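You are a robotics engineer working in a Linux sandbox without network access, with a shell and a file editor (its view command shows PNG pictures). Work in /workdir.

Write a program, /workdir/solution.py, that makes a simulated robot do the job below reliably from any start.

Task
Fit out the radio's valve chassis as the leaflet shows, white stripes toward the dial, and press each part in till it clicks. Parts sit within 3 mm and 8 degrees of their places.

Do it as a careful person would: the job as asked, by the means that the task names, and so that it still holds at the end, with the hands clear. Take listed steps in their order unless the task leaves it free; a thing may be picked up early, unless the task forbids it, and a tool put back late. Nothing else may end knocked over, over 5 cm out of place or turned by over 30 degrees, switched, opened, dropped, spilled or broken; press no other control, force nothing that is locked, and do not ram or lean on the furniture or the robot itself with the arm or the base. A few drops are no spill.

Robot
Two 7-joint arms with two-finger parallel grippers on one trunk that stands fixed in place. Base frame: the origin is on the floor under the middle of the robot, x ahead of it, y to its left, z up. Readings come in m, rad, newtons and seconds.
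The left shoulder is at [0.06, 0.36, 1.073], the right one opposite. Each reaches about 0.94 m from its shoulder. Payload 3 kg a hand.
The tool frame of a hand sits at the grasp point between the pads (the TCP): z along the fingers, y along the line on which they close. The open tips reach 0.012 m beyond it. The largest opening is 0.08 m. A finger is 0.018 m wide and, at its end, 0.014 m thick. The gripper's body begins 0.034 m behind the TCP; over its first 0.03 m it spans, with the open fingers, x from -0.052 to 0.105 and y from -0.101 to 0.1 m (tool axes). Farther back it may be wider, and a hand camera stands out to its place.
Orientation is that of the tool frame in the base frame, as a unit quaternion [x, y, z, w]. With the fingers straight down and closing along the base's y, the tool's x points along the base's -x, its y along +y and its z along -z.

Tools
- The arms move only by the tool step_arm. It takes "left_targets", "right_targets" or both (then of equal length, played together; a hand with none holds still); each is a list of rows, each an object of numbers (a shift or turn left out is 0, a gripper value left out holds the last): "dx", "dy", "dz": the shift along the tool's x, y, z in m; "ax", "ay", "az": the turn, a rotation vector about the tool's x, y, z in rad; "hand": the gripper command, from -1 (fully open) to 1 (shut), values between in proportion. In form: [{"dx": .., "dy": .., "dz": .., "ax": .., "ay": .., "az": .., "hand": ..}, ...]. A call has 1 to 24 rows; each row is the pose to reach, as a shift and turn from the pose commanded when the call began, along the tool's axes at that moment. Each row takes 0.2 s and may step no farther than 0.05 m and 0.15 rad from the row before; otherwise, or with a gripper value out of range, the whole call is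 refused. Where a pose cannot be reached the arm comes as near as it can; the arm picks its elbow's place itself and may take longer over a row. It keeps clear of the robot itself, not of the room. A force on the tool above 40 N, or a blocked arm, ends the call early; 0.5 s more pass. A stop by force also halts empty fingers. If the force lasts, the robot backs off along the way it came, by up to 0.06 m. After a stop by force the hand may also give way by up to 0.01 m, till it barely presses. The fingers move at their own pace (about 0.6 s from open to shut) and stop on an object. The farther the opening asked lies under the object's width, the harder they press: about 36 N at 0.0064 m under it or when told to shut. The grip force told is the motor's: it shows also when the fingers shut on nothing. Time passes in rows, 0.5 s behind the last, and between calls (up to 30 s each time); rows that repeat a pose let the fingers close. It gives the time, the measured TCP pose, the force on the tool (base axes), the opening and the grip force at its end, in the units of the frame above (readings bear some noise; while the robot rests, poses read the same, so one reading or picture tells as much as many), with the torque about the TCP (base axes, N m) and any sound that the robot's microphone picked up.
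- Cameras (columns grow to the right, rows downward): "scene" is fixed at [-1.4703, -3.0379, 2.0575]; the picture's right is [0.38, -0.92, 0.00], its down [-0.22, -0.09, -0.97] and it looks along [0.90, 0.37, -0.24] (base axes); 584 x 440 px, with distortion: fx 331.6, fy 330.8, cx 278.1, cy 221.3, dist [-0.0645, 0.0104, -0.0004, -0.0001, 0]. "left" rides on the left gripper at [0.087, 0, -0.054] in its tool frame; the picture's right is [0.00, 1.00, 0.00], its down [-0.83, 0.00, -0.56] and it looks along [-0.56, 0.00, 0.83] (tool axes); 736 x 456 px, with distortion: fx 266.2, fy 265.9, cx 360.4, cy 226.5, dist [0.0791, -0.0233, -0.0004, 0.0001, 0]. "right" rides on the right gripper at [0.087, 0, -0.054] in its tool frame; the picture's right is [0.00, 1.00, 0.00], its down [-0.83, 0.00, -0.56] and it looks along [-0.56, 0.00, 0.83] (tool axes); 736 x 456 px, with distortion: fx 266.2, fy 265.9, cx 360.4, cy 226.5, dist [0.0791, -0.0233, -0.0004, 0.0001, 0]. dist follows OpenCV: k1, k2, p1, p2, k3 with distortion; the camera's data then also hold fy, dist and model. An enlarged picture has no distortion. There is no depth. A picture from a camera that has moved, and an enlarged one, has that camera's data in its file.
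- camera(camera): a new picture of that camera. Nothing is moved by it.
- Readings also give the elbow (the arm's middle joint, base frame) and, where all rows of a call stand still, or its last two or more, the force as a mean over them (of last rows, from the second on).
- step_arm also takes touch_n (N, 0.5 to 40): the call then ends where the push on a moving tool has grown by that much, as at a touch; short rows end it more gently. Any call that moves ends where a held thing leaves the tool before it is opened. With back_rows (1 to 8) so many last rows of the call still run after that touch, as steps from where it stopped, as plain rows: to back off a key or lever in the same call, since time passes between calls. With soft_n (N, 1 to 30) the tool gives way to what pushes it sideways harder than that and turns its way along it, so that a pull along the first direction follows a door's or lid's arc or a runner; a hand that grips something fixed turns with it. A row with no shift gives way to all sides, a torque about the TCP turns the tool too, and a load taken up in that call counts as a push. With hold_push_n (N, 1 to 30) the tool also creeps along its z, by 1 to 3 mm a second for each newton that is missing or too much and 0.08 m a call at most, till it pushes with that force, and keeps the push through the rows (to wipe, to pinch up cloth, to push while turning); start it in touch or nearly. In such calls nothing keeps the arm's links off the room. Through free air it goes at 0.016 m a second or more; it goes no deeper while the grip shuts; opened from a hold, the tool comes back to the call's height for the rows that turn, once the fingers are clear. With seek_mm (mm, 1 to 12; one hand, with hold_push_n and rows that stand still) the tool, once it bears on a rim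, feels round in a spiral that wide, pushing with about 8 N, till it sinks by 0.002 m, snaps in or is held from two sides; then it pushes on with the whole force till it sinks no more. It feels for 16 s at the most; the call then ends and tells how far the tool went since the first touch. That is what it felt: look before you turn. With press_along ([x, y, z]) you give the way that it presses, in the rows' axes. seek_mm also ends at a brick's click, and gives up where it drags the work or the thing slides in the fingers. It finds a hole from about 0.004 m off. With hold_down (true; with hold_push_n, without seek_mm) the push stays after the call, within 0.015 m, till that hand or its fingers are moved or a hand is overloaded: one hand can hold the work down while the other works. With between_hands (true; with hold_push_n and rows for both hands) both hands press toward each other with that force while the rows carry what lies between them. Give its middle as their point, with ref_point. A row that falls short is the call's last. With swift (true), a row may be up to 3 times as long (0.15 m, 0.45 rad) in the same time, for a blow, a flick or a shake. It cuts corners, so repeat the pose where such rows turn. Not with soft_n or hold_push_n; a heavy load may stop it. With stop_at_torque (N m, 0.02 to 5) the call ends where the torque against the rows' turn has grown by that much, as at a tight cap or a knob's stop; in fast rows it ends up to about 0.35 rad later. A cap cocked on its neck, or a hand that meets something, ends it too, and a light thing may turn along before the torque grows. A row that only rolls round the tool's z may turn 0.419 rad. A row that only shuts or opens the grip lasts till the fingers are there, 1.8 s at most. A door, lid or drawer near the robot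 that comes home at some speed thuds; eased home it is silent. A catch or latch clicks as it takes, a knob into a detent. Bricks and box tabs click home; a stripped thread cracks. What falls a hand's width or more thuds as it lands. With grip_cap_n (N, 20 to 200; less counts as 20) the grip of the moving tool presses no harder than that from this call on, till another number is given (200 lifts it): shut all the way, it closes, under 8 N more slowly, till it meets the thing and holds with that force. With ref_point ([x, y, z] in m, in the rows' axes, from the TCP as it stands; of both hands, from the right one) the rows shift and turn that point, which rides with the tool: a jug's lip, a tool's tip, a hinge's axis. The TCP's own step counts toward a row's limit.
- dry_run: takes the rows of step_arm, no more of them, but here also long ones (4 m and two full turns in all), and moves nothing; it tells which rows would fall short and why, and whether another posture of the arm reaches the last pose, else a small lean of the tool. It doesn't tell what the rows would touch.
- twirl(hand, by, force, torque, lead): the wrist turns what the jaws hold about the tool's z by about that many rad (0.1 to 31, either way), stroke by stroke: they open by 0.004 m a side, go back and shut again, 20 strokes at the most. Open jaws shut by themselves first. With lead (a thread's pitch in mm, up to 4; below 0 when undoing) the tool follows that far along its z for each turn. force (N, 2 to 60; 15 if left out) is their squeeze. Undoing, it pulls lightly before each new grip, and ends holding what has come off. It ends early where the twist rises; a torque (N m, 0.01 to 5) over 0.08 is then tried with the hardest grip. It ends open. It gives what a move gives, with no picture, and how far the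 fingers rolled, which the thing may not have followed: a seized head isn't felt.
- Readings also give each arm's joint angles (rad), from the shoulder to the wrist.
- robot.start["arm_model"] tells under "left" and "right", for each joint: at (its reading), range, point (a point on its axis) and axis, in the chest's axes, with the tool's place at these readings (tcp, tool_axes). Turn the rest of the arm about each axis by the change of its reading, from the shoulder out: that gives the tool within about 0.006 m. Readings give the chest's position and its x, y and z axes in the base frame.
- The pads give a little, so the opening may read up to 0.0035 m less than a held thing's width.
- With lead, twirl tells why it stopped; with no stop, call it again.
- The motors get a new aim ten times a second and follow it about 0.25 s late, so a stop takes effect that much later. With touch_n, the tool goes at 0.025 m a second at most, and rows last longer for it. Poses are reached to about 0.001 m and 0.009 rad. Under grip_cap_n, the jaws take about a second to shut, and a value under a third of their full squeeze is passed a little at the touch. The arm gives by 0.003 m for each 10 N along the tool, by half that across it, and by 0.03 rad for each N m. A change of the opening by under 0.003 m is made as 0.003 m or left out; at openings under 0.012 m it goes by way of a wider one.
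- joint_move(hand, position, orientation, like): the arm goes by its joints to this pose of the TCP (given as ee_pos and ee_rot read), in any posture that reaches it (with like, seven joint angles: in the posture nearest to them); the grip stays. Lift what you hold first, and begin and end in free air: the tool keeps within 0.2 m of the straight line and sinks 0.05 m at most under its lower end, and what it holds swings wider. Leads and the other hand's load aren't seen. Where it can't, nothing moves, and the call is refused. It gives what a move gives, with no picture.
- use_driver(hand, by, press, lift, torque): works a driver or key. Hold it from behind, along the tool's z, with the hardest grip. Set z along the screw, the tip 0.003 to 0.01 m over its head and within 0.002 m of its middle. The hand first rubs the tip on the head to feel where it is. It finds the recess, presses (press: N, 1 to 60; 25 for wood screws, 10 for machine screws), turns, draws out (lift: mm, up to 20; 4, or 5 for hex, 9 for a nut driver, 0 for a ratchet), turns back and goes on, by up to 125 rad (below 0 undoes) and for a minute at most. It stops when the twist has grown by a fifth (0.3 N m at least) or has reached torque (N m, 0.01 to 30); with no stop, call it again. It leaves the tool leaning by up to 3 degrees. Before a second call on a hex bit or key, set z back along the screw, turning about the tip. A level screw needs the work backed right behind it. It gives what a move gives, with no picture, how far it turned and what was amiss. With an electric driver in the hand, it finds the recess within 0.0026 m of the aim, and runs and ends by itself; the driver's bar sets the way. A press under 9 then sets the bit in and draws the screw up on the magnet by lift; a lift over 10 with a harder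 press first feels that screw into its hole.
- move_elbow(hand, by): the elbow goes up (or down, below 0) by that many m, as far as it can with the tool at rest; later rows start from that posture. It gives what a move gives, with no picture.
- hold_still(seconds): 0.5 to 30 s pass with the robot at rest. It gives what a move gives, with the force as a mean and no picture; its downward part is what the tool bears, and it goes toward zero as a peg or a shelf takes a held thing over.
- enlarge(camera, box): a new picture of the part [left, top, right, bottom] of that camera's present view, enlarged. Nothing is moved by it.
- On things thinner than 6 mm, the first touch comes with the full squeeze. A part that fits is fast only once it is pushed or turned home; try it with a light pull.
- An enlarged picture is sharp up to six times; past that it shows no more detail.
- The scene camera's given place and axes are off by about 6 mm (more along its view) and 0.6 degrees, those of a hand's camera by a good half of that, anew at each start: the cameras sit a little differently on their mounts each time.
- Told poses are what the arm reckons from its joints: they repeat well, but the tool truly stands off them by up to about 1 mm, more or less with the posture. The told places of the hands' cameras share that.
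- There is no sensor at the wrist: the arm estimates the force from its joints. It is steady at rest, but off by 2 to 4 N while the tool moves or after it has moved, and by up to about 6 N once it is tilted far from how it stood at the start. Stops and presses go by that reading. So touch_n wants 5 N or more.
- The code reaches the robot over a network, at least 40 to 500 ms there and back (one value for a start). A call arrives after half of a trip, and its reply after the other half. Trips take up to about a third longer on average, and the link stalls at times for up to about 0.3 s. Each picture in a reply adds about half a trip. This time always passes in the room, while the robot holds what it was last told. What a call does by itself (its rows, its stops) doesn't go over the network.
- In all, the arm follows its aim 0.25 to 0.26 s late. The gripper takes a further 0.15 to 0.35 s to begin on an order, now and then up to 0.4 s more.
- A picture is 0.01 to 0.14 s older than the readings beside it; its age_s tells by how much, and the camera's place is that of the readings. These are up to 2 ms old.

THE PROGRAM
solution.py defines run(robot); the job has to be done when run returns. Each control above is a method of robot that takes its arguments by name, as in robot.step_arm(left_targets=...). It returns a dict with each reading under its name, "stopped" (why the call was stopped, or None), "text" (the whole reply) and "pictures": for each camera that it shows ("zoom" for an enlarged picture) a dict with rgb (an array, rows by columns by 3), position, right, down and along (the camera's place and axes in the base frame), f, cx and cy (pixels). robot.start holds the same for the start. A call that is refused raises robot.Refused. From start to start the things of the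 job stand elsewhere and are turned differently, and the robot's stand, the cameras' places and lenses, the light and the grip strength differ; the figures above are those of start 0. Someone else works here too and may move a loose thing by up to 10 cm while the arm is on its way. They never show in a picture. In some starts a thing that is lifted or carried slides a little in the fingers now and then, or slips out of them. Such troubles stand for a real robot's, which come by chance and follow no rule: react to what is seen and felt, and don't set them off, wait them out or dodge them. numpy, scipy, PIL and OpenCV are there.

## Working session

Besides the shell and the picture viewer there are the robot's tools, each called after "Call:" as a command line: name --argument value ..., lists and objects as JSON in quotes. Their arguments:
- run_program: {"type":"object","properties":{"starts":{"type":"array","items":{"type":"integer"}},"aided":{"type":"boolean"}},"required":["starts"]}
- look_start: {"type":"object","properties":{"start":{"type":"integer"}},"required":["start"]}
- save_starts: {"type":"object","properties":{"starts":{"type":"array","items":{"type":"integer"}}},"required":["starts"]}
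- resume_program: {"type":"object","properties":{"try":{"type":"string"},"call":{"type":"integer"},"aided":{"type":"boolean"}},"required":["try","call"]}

Start 0 reads:
time: 0.0
left_ee_pos: [0.4633, 0.2329, 1.0433]
left_ee_rot: [0.002, 1.0, 0.001, 0.0]
left_ft_force: [0.0, 0.0, 0.0]
left_moment: [0.0, 0.0, 0.0]
left_width: 0.08
left_finger_force: 0.1
left_joint angles: [0.145, -0.349, 0.155, 2.513, 0.063, 0.974, 0.251]
left_elbow: [0.0269, 0.3519, 1.3981]
right_ee_pos: [0.5269, -0.2243, 1.0401]
right_ee_rot: [0.001, 1.0, 0.0, 0.0]
right_ft_force: [0.0, 0.0, 0.0]
right_moment: [0.0, 0.0, 0.0]
right_width: 0.08
right_finger_force: 0.0
right_joint angles: [0.19, -0.147, 0.091, 2.323, 0.017, 0.965, 0.272]
right_elbow: [0.093, -0.3461, 1.3979]
chest position: [0.0001, 0.0001, 1.0729]
chest axes: [[1.0, -0.0004, 0.0], [0.0004, 1.0, 0.0], [0.0, 0.0, 1.0]]
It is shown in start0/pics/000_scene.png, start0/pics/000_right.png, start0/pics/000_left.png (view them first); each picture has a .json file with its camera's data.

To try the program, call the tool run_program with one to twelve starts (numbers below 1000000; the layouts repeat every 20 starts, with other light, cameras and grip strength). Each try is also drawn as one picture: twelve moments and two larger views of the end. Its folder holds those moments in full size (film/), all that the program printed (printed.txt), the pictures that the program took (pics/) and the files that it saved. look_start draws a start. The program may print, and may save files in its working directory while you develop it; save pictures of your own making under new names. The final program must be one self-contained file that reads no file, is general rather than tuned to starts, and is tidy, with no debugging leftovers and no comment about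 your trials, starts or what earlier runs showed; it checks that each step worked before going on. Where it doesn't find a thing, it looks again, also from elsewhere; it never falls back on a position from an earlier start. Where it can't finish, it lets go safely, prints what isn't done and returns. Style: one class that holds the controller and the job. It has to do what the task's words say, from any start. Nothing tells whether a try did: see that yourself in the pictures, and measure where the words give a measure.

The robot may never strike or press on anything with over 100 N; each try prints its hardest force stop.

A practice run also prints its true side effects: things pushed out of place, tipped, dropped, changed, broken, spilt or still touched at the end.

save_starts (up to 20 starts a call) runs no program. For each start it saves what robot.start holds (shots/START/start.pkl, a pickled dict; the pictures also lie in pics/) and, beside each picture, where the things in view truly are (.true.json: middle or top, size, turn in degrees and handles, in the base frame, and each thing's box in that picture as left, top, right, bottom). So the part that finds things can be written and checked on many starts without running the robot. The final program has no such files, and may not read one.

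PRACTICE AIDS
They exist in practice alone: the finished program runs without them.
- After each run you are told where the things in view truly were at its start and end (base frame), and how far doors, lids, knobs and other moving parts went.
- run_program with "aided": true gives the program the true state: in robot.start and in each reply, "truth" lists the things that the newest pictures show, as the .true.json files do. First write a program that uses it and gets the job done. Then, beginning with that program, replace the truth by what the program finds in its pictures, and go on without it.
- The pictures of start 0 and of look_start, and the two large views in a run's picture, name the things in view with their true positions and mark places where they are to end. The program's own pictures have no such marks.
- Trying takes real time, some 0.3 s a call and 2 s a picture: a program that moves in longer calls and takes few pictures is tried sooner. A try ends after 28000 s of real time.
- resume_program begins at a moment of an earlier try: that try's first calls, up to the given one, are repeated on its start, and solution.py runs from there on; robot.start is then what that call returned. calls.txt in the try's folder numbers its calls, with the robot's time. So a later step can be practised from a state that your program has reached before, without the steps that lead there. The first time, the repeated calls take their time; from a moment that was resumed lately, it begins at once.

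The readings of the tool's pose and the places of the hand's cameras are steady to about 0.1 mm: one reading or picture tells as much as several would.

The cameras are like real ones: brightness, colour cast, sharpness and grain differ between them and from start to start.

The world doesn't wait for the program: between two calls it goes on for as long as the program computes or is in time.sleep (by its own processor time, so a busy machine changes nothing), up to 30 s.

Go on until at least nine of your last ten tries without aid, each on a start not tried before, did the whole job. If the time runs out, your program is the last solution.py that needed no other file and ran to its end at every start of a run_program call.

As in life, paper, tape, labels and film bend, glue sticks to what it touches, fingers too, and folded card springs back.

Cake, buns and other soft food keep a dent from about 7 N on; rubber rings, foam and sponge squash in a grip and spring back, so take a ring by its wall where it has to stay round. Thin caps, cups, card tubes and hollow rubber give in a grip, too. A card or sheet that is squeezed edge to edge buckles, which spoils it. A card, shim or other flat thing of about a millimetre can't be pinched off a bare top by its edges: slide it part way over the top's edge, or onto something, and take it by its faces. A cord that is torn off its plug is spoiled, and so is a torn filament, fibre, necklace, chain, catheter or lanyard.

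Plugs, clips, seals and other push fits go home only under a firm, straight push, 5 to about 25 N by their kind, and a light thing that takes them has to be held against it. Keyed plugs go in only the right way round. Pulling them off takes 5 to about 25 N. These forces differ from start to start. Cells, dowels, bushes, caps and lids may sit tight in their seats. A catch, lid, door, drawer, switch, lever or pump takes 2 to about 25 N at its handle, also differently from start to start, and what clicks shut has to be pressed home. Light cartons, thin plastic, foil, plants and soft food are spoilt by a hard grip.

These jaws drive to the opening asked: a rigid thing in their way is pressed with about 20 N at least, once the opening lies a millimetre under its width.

```bash
cd /workdir; ls -laR . | head -50; cat start0/pics/*.json; nproc; free -g; python3 -c "import cv2, scipy, numpy; print(cv2.__version__, scipy.__version__, numpy.__version__)"; pip list 2>/dev/null
```

```text
.:
total 16
drwxr-xr-x  4 agent agent 4096 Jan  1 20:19 .
drwxr-xr-x 22 root  root  4096 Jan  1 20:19 ..
drwxr-xr-x  2 agent agent 4096 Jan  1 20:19 pics
drwxr-xr-x  3 agent agent 4096 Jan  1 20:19 start0

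./pics:
total 8
drwxr-xr-x 2 agent agent 4096 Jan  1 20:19 .
drwxr-xr-x 4 agent agent 4096 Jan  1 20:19 ..

./start0:
total 12
drwxr-xr-x 3 agent agent 4096 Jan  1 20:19 .
drwxr-xr-x 4 agent agent 4096 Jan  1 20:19 ..
drwxr-xr-x 2 agent agent 4096 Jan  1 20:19 pics

./start0/pics:
total 1356
drwxr-xr-x 2 agent agent   4096 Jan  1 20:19 .
drwxr-xr-x 3 agent agent   4096 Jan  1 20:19 ..
-rw-r--r-- 1 agent agent    275 Jan  1  1970 000_left.json
-rw-r--r-- 1 agent agent 456598 Jan  1  1970 000_left.png
-rw-r--r-- 1 agent agent    275 Jan  1  1970 000_right.json
-rw-r--r-- 1 agent agent 477405 Jan  1  1970 000_right.png
-rw-r--r-- 1 agent agent    278 Jan  1  1970 000_scene.json
-rw-r--r-- 1 agent agent 429777 Jan  1  1970 000_scene.png
{"position": [0.3763, 0.2337, 1.0971], "right": [0.0036, 1.0, 0.0008], "down": [0.8268, -0.0033, 0.5625], "along": [0.5625, -0.0014, -0.8268], "f": 266.2, "cx": 360.4, "cy": 226.5, "fy": 265.9, "dist": [0.0791, -0.0233, -0.0004, 0.0001, 0], "model": "radial", "age_s": 0.022}{"position": [0.441, -0.2232, 1.0922], "right": [0.0005, 1.0, 0.0002], "down": [0.8266, -0.0006, 0.5627], "along": [0.5627, -0.0002, -0.8266], "f": 266.2, "cx": 360.4, "cy": 226.5, "fy": 265.9, "dist": [0.0791, -0.0233, -0.0004, 0.0001, 0], "model": "radial", "age_s": 0.044}{"position": [-1.4703, -3.0379, 2.0575], "right": [0.3812, -0.9245, 0.0], "down": [-0.2191, -0.0903, -0.9715], "along": [0.8982, 0.3703, -0.237], "f": 331.6, "cx": 278.1, "cy": 221.3, "fy": 330.8, "dist": [-0.0645, 0.0104, -0.0004, -0.0001, 0], "model": "radial", "age_s": 0.06}2
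               total        used        free      shared  buff/cache   available
Mem:               3           0           3           0           0           3
Swap:              0           0           0
4.12.0 1.16.1 2.3.5
```

View /workdir/start0/pics/000_scene.png

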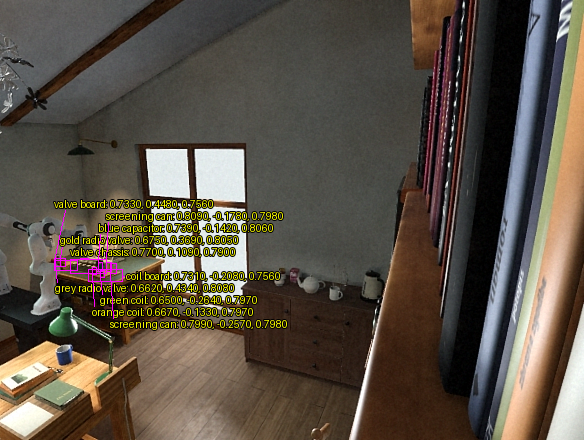

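View /workdir/start0/pics/000_right.png

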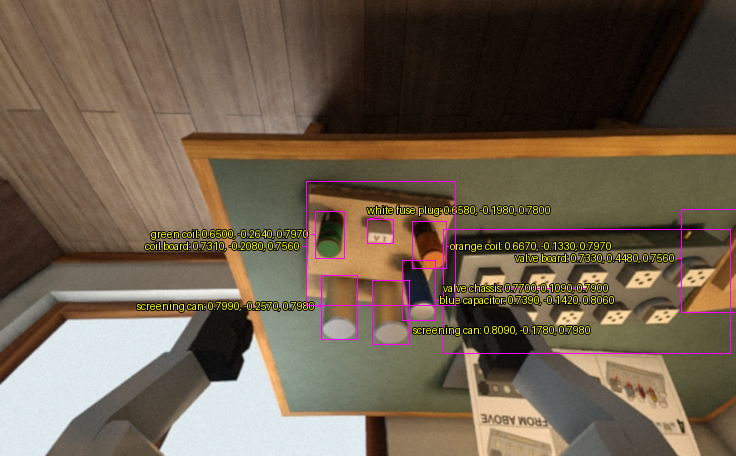

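View /workdir/start0/pics/000_left.png

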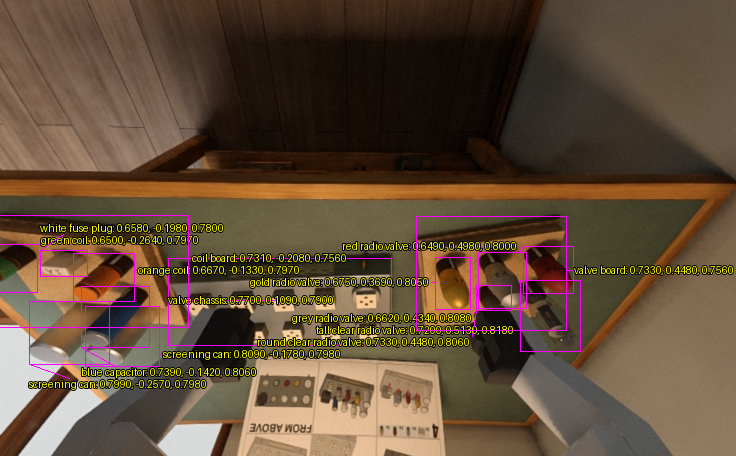

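Call:
save_starts --starts '[0,1,2,3,4,5,6,7,8,9,10,11,12,13,14,15,16,17,18,19]'

```text
shots/0: start.pkl, pics/000_scene.true.json, pics/000_right.true.json, pics/000_left.true.json
shots/1: start.pkl, pics/000_scene.true.json, pics/000_right.true.json, pics/000_left.true.json
shots/2: start.pkl, pics/000_scene.true.json, pics/000_right.true.json, pics/000_left.true.json
shots/3: start.pkl, pics/000_scene.true.json, pics/000_right.true.json, pics/000_left.true.json
shots/4: start.pkl, pics/000_scene.true.json, pics/000_right.true.json, pics/000_left.true.json
shots/5: start.pkl, pics/000_scene.true.json, pics/000_right.true.json, pics/000_left.true.json
shots/6: start.pkl, pics/000_scene.true.json, pics/000_right.true.json, pics/000_left.true.json
shots/7: start.pkl, pics/000_scene.true.json, pics/000_right.true.json, pics/000_left.true.json
shots/8: start.pkl, pics/000_scene.true.json, pics/000_right.true.json, pics/000_left.true.json
shots/9: start.pkl, pics/000_scene.true.json, pics/000_right.true.json, pics/000_left.true.json
shots/10: start.pkl, pics/000_scene.true.json, pics/000_right.true.json, pics/000_left.true.json
shots/11: start.pkl, pics/000_scene.true.json, pics/000_right.true.json, pics/000_left.true.json
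shots/12: start.pkl, pics/000_scene.true.json, pics/000_right.true.json, pics/000_left.true.json
shots/13: start.pkl, pics/000_scene.true.json, pics/000_right.true.json, pics/000_left.true.json
shots/14: start.pkl, pics/000_scene.true.json, pics/000_right.true.json, pics/000_left.true.json
shots/15: start.pkl, pics/000_scene.true.json, pics/000_right.true.json, pics/000_left.true.json
shots/16: start.pkl, pics/000_scene.true.json, pics/000_right.true.json, pics/000_left.true.json
shots/17: start.pkl, pics/000_scene.true.json, pics/000_right.true.json, pics/000_left.true.json
shots/18: start.pkl, pics/000_scene.true.json, pics/000_right.true.json, pics/000_left.true.json
shots/19: start.pkl, pics/000_scene.true.json, pics/000_right.true.json, pics/000_left.true.json
```

Call:
look_start --start 1

```text
time: 0.0
left_ee_pos: [0.5658, 0.3301, 1.0977]
left_ee_rot: [0.001, 1.0, 0.0, 0.0]
left_ft_force: [0.0, 0.0, 0.0]
left_moment: [0.0, 0.0, 0.0]
left_width: 0.08
left_finger_force: 0.1
left_joint angles: [-0.007, -0.141, 0.063, 2.162, 0.01, 1.122, 0.051]
left_elbow: [0.097, 0.3551, 1.3972]
right_ee_pos: [0.6125, -0.2829, 1.0241]
right_ee_rot: [0.001, 1.0, 0.0, 0.0]
right_ft_force: [0.0, 0.0, 0.0]
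right_moment: [0.0, 0.0, 0.0]
right_width: 0.08
right_finger_force: 0.0
right_joint angles: [0.084, 0.079, 0.056, 2.096, -0.005, 0.965, 0.143]
right_elbow: [0.1659, -0.346, 1.3809]
chest position: [-0.0002, 0.0001, 1.0732]
chest axes: [[1.0, -0.0004, 0.0], [0.0004, 1.0, 0.0], [0.0, 0.0, 1.0]]
head pan, tilt: [0.187, 0.606]
pictures: runs/002_start1/pics/000_scene.png, runs/002_start1/pics/000_right.png, runs/002_start1/pics/000_left.png
```

```bash
cd /workdir; ls shots/0 shots/0/pics; python3 -c "
import pickle,json
d=pickle.load(open('shots/0/start.pkl','rb'))
for k,v in d.items():
    if k=='pictures':
        for c,p in v.items(): print(c,{a:(b if a!='rgb' else b.shape) for a,b in p.items()})
    else: print(repr(k),v)
"; for c in scene left right; do cat shots/0/pics/000_$c.true.json; echo; done
```

```text
shots/0:
pics
start.pkl

shots/0/pics:
000_left.json
000_left.png
000_left.true.json
000_right.json
000_right.png
000_right.true.json
000_scene.json
000_scene.png
000_scene.true.json
'stopped' None
'text' time: 0.0
left_ee_pos: [0.4633, 0.2329, 1.0433]
left_ee_rot: [0.002, 1.0, 0.001, 0.0]
left_ft_force: [0.0, 0.0, 0.0]
left_moment: [0.0, 0.0, 0.0]
left_width: 0.08
left_finger_force: 0.1
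left_joint angles: [0.145, -0.349, 0.155, 2.513, 0.063, 0.974, 0.251]
left_elbow: [0.0269, 0.3519, 1.3981]
right_ee_pos: [0.5269, -0.2243, 1.0401]
right_ee_rot: [0.001, 1.0, 0.0, 0.0]
right_ft_force: [0.0, 0.0, 0.0]
right_moment: [0.0, 0.0, 0.0]
right_width: 0.08
right_finger_force: 0.0
right_joint angles: [0.19, -0.147, 0.091, 2.323, 0.017, 0.965, 0.272]
right_elbow: [0.093, -0.3461, 1.3979]
chest position: [0.0001, 0.0001, 1.0729]
chest axes: [[1.0, -0.0004, 0.0], [0.0004, 1.0, 0.0], [0.0, 0.0, 1.0]]
'time' 0.0
'left_ee_pos' [0.4633, 0.2329, 1.0433]
'left_ee_rot' [0.002, 1.0, 0.001, 0.0]
'left_ft_force' [0.0, 0.0, 0.0]
'left_moment' [0.0, 0.0, 0.0]
'left_width' 0.08
'left_finger_force' 0.1
'left_joint angles' [0.145, -0.349, 0.155, 2.513, 0.063, 0.974, 0.251]
'left_elbow' [0.0269, 0.3519, 1.3981]
'right_ee_pos' [0.5269, -0.2243, 1.0401]
'right_ee_rot' [0.001, 1.0, 0.0, 0.0]
'right_ft_force' [0.0, 0.0, 0.0]
'right_moment' [0.0, 0.0, 0.0]
'right_width' 0.08
'right_finger_force' 0.0
'right_joint angles' [0.19, -0.147, 0.091, 2.323, 0.017, 0.965, 0.272]
'right_elbow' [0.093, -0.3461, 1.3979]
'chest position' [0.0001, 0.0001, 1.0729]
'chest axes' [[1.0, -0.0004, 0.0], [0.0004, 1.0, 0.0], [0.0, 0.0, 1.0]]
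scene {'position': array([-1.4703, -3.0379,  2.0575]), 'right': array([ 0.3812, -0.9245,  0.    ]), 'down': array([-0.2191, -0.0903, -0.9715]), 'along': array([ 0.8982,  0.3703, -0.237 ]), 'f': 331.6, 'cx': 278.1, 'cy': 221.3, 'fy': 330.8, 'dist': array([-0.0645,  0.0104, -0.0004, -0.0001,  0.    ]), 'model': 'radial', 'age_s': 0.06, 'rgb': (440, 584, 3)}
right {'position': array([ 0.441 , -0.2232,  1.0922]), 'right': array([5.e-04, 1.e+00, 2.e-04]), 'down': array([ 8.266e-01, -6.000e-04,  5.627e-01]), 'along': array([ 5.627e-01, -2.000e-04, -8.266e-01]), 'f': 266.2, 'cx': 360.4, 'cy': 226.5, 'fy': 265.9, 'dist': array([ 0.0791, -0.0233, -0.0004,  0.0001,  0.    ]), 'model': 'radial', 'age_s': 0.044, 'rgb': (456, 736, 3)}
left {'position': array([0.3763, 0.2337, 1.0971]), 'right': array([3.6e-03, 1.0e+00, 8.0e-04]), 'down': array([ 0.8268, -0.0033,  0.5625]), 'along': array([ 0.5625, -0.0014, -0.8268]), 'f': 266.2, 'cx': 360.4, 'cy': 226.5, 'fy': 265.9, 'dist': array([ 0.0791, -0.0233, -0.0004,  0.0001,  0.    ]), 'model': 'radial', 'age_s': 0.022, 'rgb': (456, 736, 3)}
'arm_model' {'left': {'at': [0.14451, -0.34941, 0.15533, 2.51345, 0.06266, 0.97442, 0.25203], 'range': [[-2.86234, 2.86234], [-1.72788, 1.72788], [-2.86234, 2.86234], [0.10472, 3.03687], [-2.86234, 2.86234], [-0.57596, 3.12414], [-3.64774, 2.07694]], 'point': [[0.06, 0.36, 0.0], [0.06, 0.36, 0.0], [-0.0471, 0.3756, 0.2969], [0.0269, 0.3519, 0.3248], [0.3778, 0.2551, 0.1774], [0.3778, 0.2551, 0.1774], [0.463, 0.233, 0.0704]], 'axis': [[0.0, 0.0, -1.0], [0.1439, 0.9896, 0.0], [0.3388, -0.0493, -0.9396], [0.2861, 0.9567, 0.053], [-0.8009, 0.2084, 0.5614], [0.2526, 0.9676, 0.0012], [-0.0005, -0.0011, 1.0]], 'slides': [False, False, False, False, False, False, False], 'tcp': [0.4631, 0.2331, -0.0296], 'tool_axes':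 [[-1.0, 0.0033, -0.0005], [0.0033, 1.0, 0.0011], [0.0005, 0.0011, -1.0]]}, 'right': {'at': [0.18954, -0.14748, 0.09146, 2.32286, 0.01658, 0.96499, 0.2714], 'range': [[-2.86234, 2.86234], [-1.72788, 1.72788], [-2.86234, 2.86234], [0.10472, 3.03687], [-2.86234, 2.86234], [-0.57596, 3.12414], [-3.64774, 2.07694]], 'point': [[0.06, -0.36, 0.0], [0.06, -0.36, 0.0], [0.0144, -0.3687, 0.3126], [0.0928, -0.346, 0.3246], [0.442, -0.2477, 0.174], [0.442, -0.2477, 0.174], [0.5268, -0.2242, 0.0671]], 'axis': [[0.0, 0.0, 1.0], [-0.1885, 0.9821, 0.0], [-0.1443, -0.0277, 0.9892], [-0.2764, 0.961, -0.0134], [0.7925, 0.22, -0.5689], [-0.2673, 0.9636, 0.0003], [0.0005, 0.0004, -1.0]], 'slides': [False, False, False, False, False, False, False], 'tcp': [0.5269, -0.2241, -0.0329], 'tool_axes': [[-1.0, 0.0008, -0.0005], [0.0008, 1.0, 0.0004], [0.0005, 0.0004, -1.0]]}}
{"time_s": 0.0, "things": [{"name": "valve chassis", "centre": [0.77, 0.109, 0.79], "size": [0.356, 0.176, 0.101], "yaw": -87.0, "tilt": 0, "foot_top_z": [0.74, 0.841], "box": [70, 259, 106, 273]}, {"name": "gold radio valve", "centre": [0.675, 0.369, 0.805], "size": [0.036, 0.036, 0.098], "yaw": -104.0, "tilt": 0, "foot_top_z": [0.756, 0.854], "box": [60, 258, 65, 266]}, {"name": "red radio valve", "centre": [0.649, 0.498, 0.8], "size": [0.034, 0.034, 0.088], "yaw": -59.0, "tilt": 0, "foot_top_z": [0.756, 0.844]}, {"name": "grey radio valve", "centre": [0.662, 0.434, 0.808], "size": [0.039, 0.039, 0.104], "yaw": -69.0, "tilt": 0, "foot_top_z": [0.756, 0.86], "box": [55, 258, 60, 266]}, {"name": "tall clear radio valve", "centre": [0.72, 0.513, 0.818], "size": [0.044, 0.044, 0.124], "yaw": -49.0, "tilt": 0, "foot_top_z": [0.756, 0.88]}, {"name": "round clear radio valve", "centre": [0.733, 0.448, 0.806], "size": [0.046, 0.046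, 0.1], "yaw": -94.0, "tilt": 0, "foot_top_z": [0.756, 0.856]}, {"name": "green coil", "centre": [0.65, -0.264, 0.797], "size": [0.032, 0.032, 0.082], "yaw": -72.0, "tilt": 0, "foot_top_z": [0.756, 0.838], "box": [100, 270, 104, 277]}, {"name": "orange coil", "centre": [0.667, -0.133, 0.797], "size": [0.032, 0.032, 0.082], "yaw": -117.0, "tilt": 0, "foot_top_z": [0.756, 0.838], "box": [92, 267, 96, 274]}, {"name": "blue capacitor", "centre": [0.739, -0.142, 0.806], "size": [0.035, 0.035, 0.1], "yaw": -82.0, "tilt": 0, "foot_top_z": [0.756, 0.856], "box": [98, 262, 102, 271]}, {"name": "white fuse plug", "centre": [0.658, -0.198, 0.78], "size": [0.034, 0.016, 0.048], "yaw": -97.0, "tilt": 0, "foot_top_z": [0.756, 0.804]}, {"name": "screening can", "centre": [0.809, -0.178, 0.798], "size": [0.054, 0.054, 0.092], "yaw": -97.0, "tilt": 0, "foot_top_z": [0.752, 0.844], "box": [106, 262, 111, 271]}, {"name": "screening can", "centre": [0.799, -0.257, 0.798], "size": [0.054, 0.054, 0.092], "yaw": -97.0, "tilt": 0, "foot_top_z": [0.752, 0.844], "box": [110, 263, 116, 273]}, {"name": "coil board", "centre": [0.731, -0.208, 0.756], "size": [0.21, 0.23, 0.032], "yaw": -97.0, "tilt": 0, "foot_top_z": [0.74, 0.772], "box": [88, 269, 122, 281]}, {"name": "valve board", "centre": [0.733, 0.448, 0.756], "size": [0.21, 0.23, 0.032], "yaw": -79.0, "tilt": 0, "foot_top_z": [0.74, 0.772], "box": [54, 260, 77, 270]}]}
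{"time_s": 0.0, "things": [{"name": "valve chassis", "centre": [0.77, 0.109, 0.79], "size": [0.356, 0.176, 0.101], "yaw": -87.0, "tilt": 0, "foot_top_z": [0.74, 0.841], "box": [168, 258, 391, 345]}, {"name": "gold radio valve", "centre": [0.675, 0.369, 0.805], "size": [0.036, 0.036, 0.098], "yaw": -104.0, "tilt": 0, "foot_top_z": [0.756, 0.854], "box": [435, 257, 470, 309]}, {"name": "red radio valve", "centre": [0.649, 0.498, 0.8], "size": [0.034, 0.034, 0.088], "yaw": -59.0, "tilt": 0, "foot_top_z": [0.756, 0.844], "box": [523, 246, 573, 293]}, {"name": "grey radio valve", "centre": [0.662, 0.434, 0.808], "size": [0.039, 0.039, 0.104], "yaw": -69.0, "tilt": 0, "foot_top_z": [0.756, 0.86], "box": [478, 252, 526, 308]}, {"name": "tall clear radio valve", "centre": [0.72, 0.513, 0.818], "size": [0.044, 0.044, 0.124], "yaw": -49.0, "tilt": 0, "foot_top_z": [0.756, 0.88], "box": [520, 280, 580, 351]}, {"name": "round clear radio valve", "centre": [0.733, 0.448, 0.806], "size": [0.046, 0.046, 0.1], "yaw": -94.0, "tilt": 0, "foot_top_z": [0.756, 0.856], "box": [476, 285, 511, 310]}, {"name": "green coil", "centre": [0.65, -0.264, 0.797], "size": [0.032, 0.032, 0.082], "yaw": -72.0, "tilt": 0, "foot_top_z": [0.756, 0.838], "box": [-25, 244, 37, 292]}, {"name": "orange coil", "centre": [0.667, -0.133, 0.797], "size": [0.032, 0.032, 0.082], "yaw": -117.0, "tilt": 0, "foot_top_z": [0.756, 0.838], "box": [73, 253, 134, 301]}, {"name": "blue capacitor", "centre": [0.739, -0.142, 0.806], "size": [0.035, 0.035, 0.1], "yaw": -82.0, "tilt": 0, "foot_top_z": [0.756, 0.856], "box": [81, 286, 149, 347]}, {"name": "white fuse plug", "centre": [0.658, -0.198, 0.78], "size": [0.034, 0.016, 0.048], "yaw": -97.0, "tilt": 0, "foot_top_z": [0.756, 0.804], "box": [40, 250, 87, 276]}, {"name": "screening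 can", "centre": [0.809, -0.178, 0.798], "size": [0.054, 0.054, 0.092], "yaw": -97.0, "tilt": 0, "foot_top_z": [0.752, 0.844], "box": [85, 306, 159, 366]}, {"name": "screening can", "centre": [0.799, -0.257, 0.798], "size": [0.054, 0.054, 0.092], "yaw": -97.0, "tilt": 0, "foot_top_z": [0.752, 0.844], "box": [29, 301, 109, 364]}, {"name": "coil board", "centre": [0.731, -0.208, 0.756], "size": [0.21, 0.23, 0.032], "yaw": -97.0, "tilt": 0, "foot_top_z": [0.74, 0.772], "box": [-17, 215, 188, 327]}, {"name": "valve board", "centre": [0.733, 0.448, 0.756], "size": [0.21, 0.23, 0.032], "yaw": -79.0, "tilt": 0, "foot_top_z": [0.74, 0.772], "box": [416, 216, 566, 330]}]}
{"time_s": 0.0, "things": [{"name": "valve chassis", "centre": [0.77, 0.109, 0.79], "size": [0.356, 0.176, 0.101], "yaw": -87.0, "tilt": 0, "foot_top_z": [0.74, 0.841], "box": [443, 229, 730, 353]}, {"name": "gold radio valve", "centre": [0.675, 0.369, 0.805], "size": [0.036, 0.036, 0.098], "yaw": -104.0, "tilt": 0, "foot_top_z": [0.756, 0.854]}, {"name": "red radio valve", "centre": [0.649, 0.498, 0.8], "size": [0.034, 0.034, 0.088], "yaw": -59.0, "tilt": 0, "foot_top_z": [0.756, 0.844]}, {"name": "grey radio valve", "centre": [0.662, 0.434, 0.808], "size": [0.039, 0.039, 0.104], "yaw": -69.0, "tilt": 0, "foot_top_z": [0.756, 0.86]}, {"name": "tall clear radio valve", "centre": [0.72, 0.513, 0.818], "size": [0.044, 0.044, 0.124], "yaw": -49.0, "tilt": 0, "foot_top_z": [0.756, 0.88]}, {"name": "round clear radio valve", "centre": [0.733, 0.448, 0.806], "size": [0.046, 0.046, 0.1], "yaw": -94.0, "tilt": 0, "foot_top_z": [0.756, 0.856]}, {"name": "green coil", "centre": [0.65, -0.264, 0.797], "size": [0.032, 0.032, 0.082], "yaw": -72.0, "tilt": 0, "foot_top_z": [0.756, 0.838], "box": [315, 211, 344, 258]}, {"name":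 "orange coil", "centre": [0.667, -0.133, 0.797], "size": [0.032, 0.032, 0.082], "yaw": -117.0, "tilt": 0, "foot_top_z": [0.756, 0.838], "box": [412, 221, 446, 268]}, {"name": "blue capacitor", "centre": [0.739, -0.142, 0.806], "size": [0.035, 0.035, 0.1], "yaw": -82.0, "tilt": 0, "foot_top_z": [0.756, 0.856], "box": [402, 260, 435, 320]}, {"name": "white fuse plug", "centre": [0.658, -0.198, 0.78], "size": [0.034, 0.016, 0.048], "yaw": -97.0, "tilt": 0, "foot_top_z": [0.756, 0.804], "box": [367, 219, 393, 243]}, {"name": "screening can", "centre": [0.809, -0.178, 0.798], "size": [0.054, 0.054, 0.092], "yaw": -97.0, "tilt": 0, "foot_top_z": [0.752, 0.844], "box": [372, 280, 409, 344]}, {"name": "screening can", "centre": [0.799, -0.257, 0.798], "size": [0.054, 0.054, 0.092], "yaw": -97.0, "tilt": 0, "foot_top_z": [0.752, 0.844], "box": [321, 275, 357, 339]}, {"name": "coil board", "centre": [0.731, -0.208, 0.756], "size": [0.21, 0.23, 0.032], "yaw": -97.0, "tilt": 0, "foot_top_z": [0.74, 0.772], "box": [306, 181, 455, 305]}, {"name": "valve board", "centre": [0.733, 0.448, 0.756], "size": [0.21, 0.23, 0.032], "yaw": -79.0, "tilt": 0, "foot_top_z": [0.74, 0.772], "box": [681, 209, 746, 312]}]}
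```

View /workdir/runs/002_start1/pics/000_left.png

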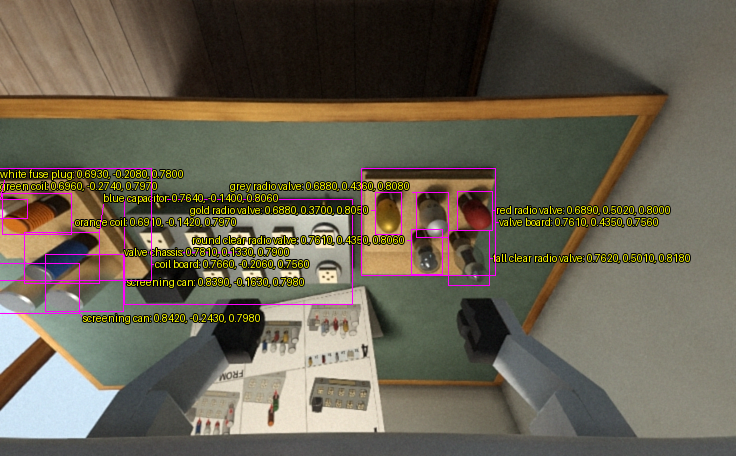

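View /workdir/runs/002_start1/pics/000_scene.png

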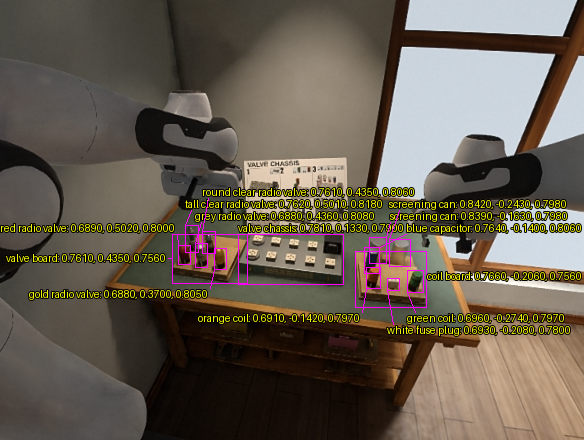

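```bash
cd /workdir; mkdir -p v; cat > mont.py <<'E'
import cv2, numpy as np, sys
def mont(ims, cols, size=None, labels=None):
    if size is None: size=(max(i.shape[1] for i in ims), max(i.shape[0] for i in ims))
    out=[]
    for k,i in enumerate(ims):
        s=min(size[0]/i.shape[1], size[1]/i.shape[0])
        j=cv2.resize(i,None,fx=s,fy=s,interpolation=cv2.INTER_AREA if s<1 else cv2.INTER_CUBIC)
        c=np.zeros((size[1],size[0],3),np.uint8); j=j[:size[1],:size[0]]; c[:j.shape[0],:j.shape[1]]=j
        if labels: cv2.putText(c,str(labels[k]),(4,16),0,0.55,(0,255,255),1,cv2.LINE_AA)
        out.append(c)
    while len(out)%cols: out.append(np.zeros_like(out[0]))
    return np.vstack([np.hstack(out[r:r+cols]) for r in range(0,len(out),cols)])
E
python3 -c "
import pickle,json,cv2,numpy as np
from mont import mont
np.set_printoptions(precision=3,suppress=True,linewidth=200)
for cam in ['scene','left','right']:
    ims=[]
    for s in range(20):
        d=pickle.load(open(f'shots/{s}/start.pkl','rb'))
        if cam=='scene': print(s,list(d['pictures']),[k for k in d if 'head' in k], np.array(d['left_ee_pos']),np.array(d['right_ee_pos']),np.array(d['chest position']), np.array(d['left_ee_rot']))
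        p=d['pictures'][cam]; ims.append(p['rgb'][...,::-1].copy())
        print('   ',cam,s,p['rgb'].shape,p['position'],p['along'],p['f'],p.get('fy'),p['cx'],p['cy'],p.get('dist'),p.get('model'))
    cv2.imwrite(f'v/all_{cam}.png',mont(ims,4,(480,320),list(range(20))))
"
```

```text
0 ['scene', 'right', 'left'] [] [0.463 0.233 1.043] [ 0.527 -0.224  1.04 ] [0.    0.    1.073] [0.002 1.    0.001 0.   ]
    scene 0 (440, 584, 3) [-1.47  -3.038  2.058] [ 0.898  0.37  -0.237] 331.6 330.8 278.1 221.3 [-0.065  0.01  -0.    -0.     0.   ] radial
1 ['scene', 'right', 'left'] ['head pan, tilt'] [0.566 0.33  1.098] [ 0.613 -0.283  1.024] [-0.     0.     1.073] [0.001 1.    0.    0.   ]
    scene 1 (440, 584, 3) [-0.072  0.017  1.529] [ 0.808  0.153 -0.569] 313.8 313.1 278.1 221.3 [-0.065  0.01  -0.    -0.     0.   ] radial
2 ['scene', 'right', 'left'] [] [0.589 0.281 1.017] [ 0.507 -0.153  1.109] [0.    0.    1.073] [ 0.001  1.    -0.001  0.   ]
    scene 2 (440, 584, 3) [-1.714 -2.736  2.095] [ 0.943  0.222 -0.246] 270.2 269.6 278.1 221.3 [-0.065  0.01  -0.    -0.     0.   ] radial
3 ['scene', 'right', 'left'] [] [0.633 0.284 1.05 ] [ 0.63  -0.226  1.068] [-0.    -0.     1.073] [0. 1. 0. 0.]
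    scene 3 (440, 584, 3) [-2.062  0.202  2.038] [ 0.834 -0.487 -0.261] 332.4 331.6 278.1 221.3 [-0.065  0.01  -0.    -0.     0.   ] radial
4 ['scene', 'right', 'left'] [] [0.603 0.313 1.084] [ 0.488 -0.219  1.061] [-0.     0.     1.073] [0.001 1.    0.    0.   ]
    scene 4 (440, 584, 3) [-2.281  0.54   2.219] [ 0.798 -0.525 -0.295] 378.0 377.1 278.1 221.3 [-0.065  0.01  -0.    -0.     0.   ] radial
5 ['scene', 'right', 'left'] [] [0.443 0.275 1.085] [ 0.536 -0.157  1.101] [ 0.    -0.     1.073] [-0.001  1.    -0.001  0.   ]
    scene 5 (440, 584, 3) [-1.353 -3.065  2.237] [ 0.837  0.374 -0.4  ] 345.3 344.4 278.1 221.3 [-0.065  0.01  -0.    -0.     0.   ] radial
6 ['scene', 'right', 'left'] ['head pan, tilt'] [0.548 0.203 1.045] [ 0.495 -0.232  1.016] [0.    0.    1.073] [0.001 1.    0.    0.   ]
    scene 6 (440, 584, 3) [-0.076  0.009  1.519] [ 0.749  0.079 -0.658] 278.2 277.6 278.1 221.3 [-0.065  0.01  -0.    -0.     0.   ] radial
7 ['scene', 'right', 'left'] [] [0.561 0.284 1.104] [ 0.379 -0.634  1.04 ] [ 0.    -0.     1.073] [0.001 1.    0.    0.   ]
    scene 7 (440, 584, 3) [-2.673 -2.62   1.958] [ 0.957  0.247 -0.154] 393.0 392.0 278.1 221.3 [-0.065  0.01  -0.    -0.     0.   ] radial
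8 ['scene', 'right', 'left'] [] [0.562 0.292 1.098] [ 0.55  -0.172  1.008] [0.    0.    1.073] [0. 1. 0. 0.]
    scene 8 (440, 584, 3) [-1.748  0.105  1.906] [ 0.842 -0.479 -0.249] 284.6 283.9 278.1 221.3 [-0.065  0.01  -0.    -0.     0.   ] radial
9 ['scene', 'right', 'left'] ['head pan, tilt'] [0.491 0.268 1.003] [ 0.556 -0.179  1.067] [-0.     0.     1.073] [0.001 1.    0.    0.   ]
    scene 9 (440, 584, 3) [-0.077  0.013  1.518] [ 0.736  0.108 -0.668] 277.1 276.5 278.1 221.3 [-0.065  0.01  -0.    -0.     0.   ] radial
10 ['scene', 'right', 'left'] [] [0.498 0.296 1.077] [ 0.575 -0.243  1.056] [ 0.    -0.     1.073] [0. 1. 0. 0.]
    scene 10 (440, 584, 3) [-1.511 -2.943  2.174] [ 0.891  0.328 -0.315] 292.8 292.1 278.1 221.3 [-0.065  0.01  -0.    -0.     0.   ] radial
11 ['scene', 'right', 'left'] ['head pan, tilt'] [0.583 0.314 1.039] [ 0.572 -0.245  1.048] [-0.    -0.     1.073] [0.001 1.    0.    0.   ]
    scene 11 (440, 584, 3) [-0.078  0.012  1.515] [ 0.716  0.098 -0.691] 312.0 311.2 278.1 221.3 [-0.065  0.01  -0.    -0.     0.   ] radial
12 ['scene', 'right', 'left'] ['head pan, tilt'] [0.275 0.58  1.016] [ 0.632 -0.168  1.11 ] [ 0.    -0.     1.073] [0. 1. 0. 0.]
    scene 12 (440, 584, 3) [-0.076  0.007  1.518] [ 0.741  0.063 -0.669] 256.2 255.6 278.1 221.3 [-0.065  0.01  -0.    -0.     0.   ] radial
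13 ['scene', 'right', 'left'] ['head pan, tilt'] [0.552 0.283 1.051] [ 0.615 -0.265  1.003] [-0.    -0.     1.073] [ 0.     1.    -0.001  0.   ]
    scene 13 (440, 584, 3) [-0.078  0.015  1.516] [ 0.723  0.125 -0.68 ] 271.9 271.2 278.1 221.3 [-0.065  0.01  -0.    -0.     0.   ] radial
14 ['scene', 'right', 'left'] ['head pan, tilt'] [0.599 0.279 1.069] [ 0.556 -0.266  1.019] [-0.     0.     1.073] [0.001 1.    0.    0.   ]
    scene 14 (440, 584, 3) [-0.075  0.008  1.52 ] [ 0.755  0.068 -0.652] 257.8 257.1 278.1 221.3 [-0.065  0.01  -0.    -0.     0.   ] radial
15 ['scene', 'right', 'left'] ['head pan, tilt'] [0.571 0.213 1.05 ] [ 0.554 -0.245  1.078] [ 0.    -0.     1.073] [-0.001  1.     0.     0.001]
    scene 15 (440, 584, 3) [-0.076  0.009  1.518] [ 0.739  0.073 -0.669] 280.2 279.5 278.1 221.3 [-0.065  0.01  -0.    -0.     0.   ] radial
16 ['scene', 'right', 'left'] [] [0.592 0.214 1.053] [ 0.643 -0.238  1.085] [-0.     0.     1.073] [0.    1.    0.    0.001]
    scene 16 (440, 584, 3) [-1.663 -2.852  1.974] [ 0.941  0.282 -0.188] 278.2 277.6 278.1 221.3 [-0.065  0.01  -0.    -0.     0.   ] radial
17 ['scene', 'right', 'left'] ['head pan, tilt'] [0.48  0.24  1.027] [ 0.545 -0.22   1.086] [ 0.    -0.     1.073] [0.    1.    0.    0.001]
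    scene 17 (440, 584, 3) [-0.077  0.013  1.518] [ 0.735  0.114 -0.669] 289.7 289.0 278.1 221.3 [-0.065  0.01  -0.    -0.     0.   ] radial
18 ['scene', 'right', 'left'] [] [0.275 0.581 1.01 ] [ 0.65  -0.167  1.09 ] [0.    0.    1.073] [0. 1. 0. 0.]
    scene 18 (440, 584, 3) [-1.498 -2.981  2.142] [ 0.893  0.345 -0.29 ] 309.0 308.3 278.1 221.3 [-0.065  0.01  -0.    -0.     0.   ] radial
19 ['scene', 'right', 'left'] ['head pan, tilt'] [0.622 0.254 1.013] [ 0.647 -0.186  1.106] [0.    0.    1.073] [0.002 1.    0.    0.001]
    scene 19 (440, 584, 3) [-0.076  0.006  1.518] [ 0.743  0.052 -0.667] 265.8 265.2 278.1 221.3 [-0.065  0.01  -0.    -0.     0.   ] radial
    left 0 (456, 736, 3) [0.376 0.234 1.097] [ 0.562 -0.001 -0.827] 266.2 265.9 360.4 226.5 [ 0.079 -0.023 -0.     0.     0.   ] radial
    left 1 (456, 736, 3) [0.479 0.33  1.151] [ 0.562 -0.001 -0.827] 266.2 265.9 360.4 226.5 [ 0.079 -0.023 -0.     0.     0.   ] radial
    left 2 (456, 736, 3) [0.502 0.282 1.07 ] [ 0.561 -0.002 -0.828] 266.2 265.9 360.4 226.5 [ 0.079 -0.023 -0.     0.     0.   ] radial
    left 3 (456, 736, 3) [0.546 0.284 1.104] [ 0.561 -0.001 -0.828] 266.2 265.9 360.4 226.5 [ 0.079 -0.023 -0.     0.     0.   ] radial
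    left 4 (456, 736, 3) [0.517 0.314 1.137] [ 0.562 -0.001 -0.827] 266.2 265.9 360.4 226.5 [ 0.079 -0.023 -0.     0.     0.   ] radial
    left 5 (456, 736, 3) [0.356 0.276 1.139] [ 0.564  0.001 -0.826] 266.2 265.9 360.4 226.5 [ 0.079 -0.023 -0.     0.     0.   ] radial
    left 6 (456, 736, 3) [0.461 0.204 1.099] [ 0.562 -0.002 -0.827] 266.2 265.9 360.4 226.5 [ 0.079 -0.023 -0.     0.     0.   ] radial
    left 7 (456, 736, 3) [0.474 0.284 1.157] [ 0.561 -0.001 -0.828] 266.2 265.9 360.4 226.5 [ 0.079 -0.023 -0.     0.     0.   ] radial
    left 8 (456, 736, 3) [0.475 0.293 1.151] [ 0.562 -0.    -0.827] 266.2 265.9 360.4 226.5 [ 0.079 -0.023 -0.     0.     0.   ] radial
    left 9 (456, 736, 3) [0.404 0.269 1.057] [ 0.564 -0.002 -0.826] 266.2 265.9 360.4 226.5 [ 0.079 -0.023 -0.     0.     0.   ] radial
    left 10 (456, 736, 3) [0.412 0.296 1.131] [ 0.563 -0.002 -0.827] 266.2 265.9 360.4 226.5 [ 0.079 -0.023 -0.     0.     0.   ] radial
    left 11 (456, 736, 3) [0.496 0.314 1.092] [ 0.561 -0.001 -0.828] 266.2 265.9 360.4 226.5 [ 0.079 -0.023 -0.     0.     0.   ] radial
    left 12 (456, 736, 3) [0.188 0.581 1.069] [ 0.563  0.    -0.827] 266.2 265.9 360.4 226.5 [ 0.079 -0.023 -0.     0.     0.   ] radial
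    left 13 (456, 736, 3) [0.465 0.283 1.105] [ 0.562 -0.002 -0.827] 266.2 265.9 360.4 226.5 [ 0.079 -0.023 -0.     0.     0.   ] radial
    left 14 (456, 736, 3) [0.512 0.28  1.123] [ 0.564 -0.    -0.826] 266.2 265.9 360.4 226.5 [ 0.079 -0.023 -0.     0.     0.   ] radial
    left 15 (456, 736, 3) [0.485 0.214 1.104] [ 0.564  0.    -0.826] 266.2 265.9 360.4 226.5 [ 0.079 -0.023 -0.     0.     0.   ] radial
    left 16 (456, 736, 3) [0.505 0.214 1.106] [ 0.565  0.001 -0.825] 266.2 265.9 360.4 226.5 [ 0.079 -0.023 -0.     0.     0.   ] radial
    left 17 (456, 736, 3) [0.393 0.241 1.081] [ 0.562  0.002 -0.827] 266.2 265.9 360.4 226.5 [ 0.079 -0.023 -0.     0.     0.   ] radial
    left 18 (456, 736, 3) [0.188 0.581 1.063] [ 0.564  0.    -0.826] 266.2 265.9 360.4 226.5 [ 0.079 -0.023 -0.     0.     0.   ] radial
    left 19 (456, 736, 3) [0.534 0.255 1.066] [ 0.563 -0.003 -0.826] 266.2 265.9 360.4 226.5 [ 0.079 -0.023 -0.     0.     0.   ] radial
    right 0 (456, 736, 3) [ 0.441 -0.223  1.092] [ 0.563 -0.    -0.827] 266.2 265.9 360.4 226.5 [ 0.079 -0.023 -0.     0.     0.   ] radial
    right 1 (456, 736, 3) [ 0.527 -0.282  1.076] [ 0.563 -0.001 -0.826] 266.2 265.9 360.4 226.5 [ 0.079 -0.023 -0.     0.     0.   ] radial
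    right 2 (456, 736, 3) [ 0.421 -0.152  1.161] [ 0.561  0.    -0.828] 266.2 265.9 360.4 226.5 [ 0.079 -0.023 -0.     0.     0.   ] radial
    right 3 (456, 736, 3) [ 0.545 -0.225  1.12 ] [ 0.561 -0.001 -0.828] 266.2 265.9 360.4 226.5 [ 0.079 -0.023 -0.     0.     0.   ] radial
    right 4 (456, 736, 3) [ 0.402 -0.218  1.113] [ 0.562 -0.001 -0.827] 266.2 265.9 360.4 226.5 [ 0.079 -0.023 -0.     0.     0.   ] radial
    right 5 (456, 736, 3) [ 0.45  -0.156  1.154] [ 0.563  0.    -0.826] 266.2 265.9 360.4 226.5 [ 0.079 -0.023 -0.     0.     0.   ] radial
    right 6 (456, 736, 3) [ 0.409 -0.231  1.069] [ 0.561 -0.003 -0.828] 266.2 265.9 360.4 226.5 [ 0.079 -0.023 -0.     0.     0.   ] radial
    right 7 (456, 736, 3) [ 0.292 -0.633  1.092] [ 0.561  0.    -0.828] 266.2 265.9 360.4 226.5 [ 0.079 -0.023 -0.     0.     0.   ] radial
    right 8 (456, 736, 3) [ 0.464 -0.172  1.06 ] [ 0.562 -0.001 -0.827] 266.2 265.9 360.4 226.5 [ 0.079 -0.023 -0.     0.     0.   ] radial
    right 9 (456, 736, 3) [ 0.47  -0.178  1.119] [ 0.564 -0.001 -0.826] 266.2 265.9 360.4 226.5 [ 0.079 -0.023 -0.     0.     0.   ] radial
    right 10 (456, 736, 3) [ 0.489 -0.242  1.108] [ 0.564 -0.002 -0.826] 266.2 265.9 360.4 226.5 [ 0.079 -0.023 -0.     0.     0.   ] radial
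    right 11 (456, 736, 3) [ 0.486 -0.244  1.101] [ 0.561 -0.001 -0.828] 266.2 265.9 360.4 226.5 [ 0.079 -0.023 -0.     0.     0.   ] radial
    right 12 (456, 736, 3) [ 0.546 -0.167  1.162] [ 0.563  0.001 -0.827] 266.2 265.9 360.4 226.5 [ 0.079 -0.023 -0.     0.     0.   ] radial
    right 13 (456, 736, 3) [ 0.529 -0.265  1.056] [ 0.562 -0.    -0.827] 266.2 265.9 360.4 226.5 [ 0.079 -0.023 -0.     0.     0.   ] radial
    right 14 (456, 736, 3) [ 0.471 -0.265  1.071] [ 0.563 -0.    -0.827] 266.2 265.9 360.4 226.5 [ 0.079 -0.023 -0.     0.     0.   ] radial
    right 15 (456, 736, 3) [ 0.469 -0.244  1.131] [ 0.563 -0.    -0.826] 266.2 265.9 360.4 226.5 [ 0.079 -0.023 -0.     0.     0.   ] radial
    right 16 (456, 736, 3) [ 0.558 -0.237  1.137] [ 0.563  0.001 -0.826] 266.2 265.9 360.4 226.5 [ 0.079 -0.023 -0.     0.     0.   ] radial
    right 17 (456, 736, 3) [ 0.459 -0.219  1.138] [ 0.562  0.002 -0.827] 266.2 265.9 360.4 226.5 [ 0.079 -0.023 -0.     0.     0.   ] radial
    right 18 (456, 736, 3) [ 0.564 -0.166  1.142] [ 0.564 -0.001 -0.826] 266.2 265.9 360.4 226.5 [ 0.079 -0.023 -0.     0.     0.   ] radial
    right 19 (456, 736, 3) [ 0.561 -0.185  1.159] [ 0.562 -0.002 -0.827] 266.2 265.9 360.4 226.5 [ 0.079 -0.023 -0.     0.     0.   ] radial
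```

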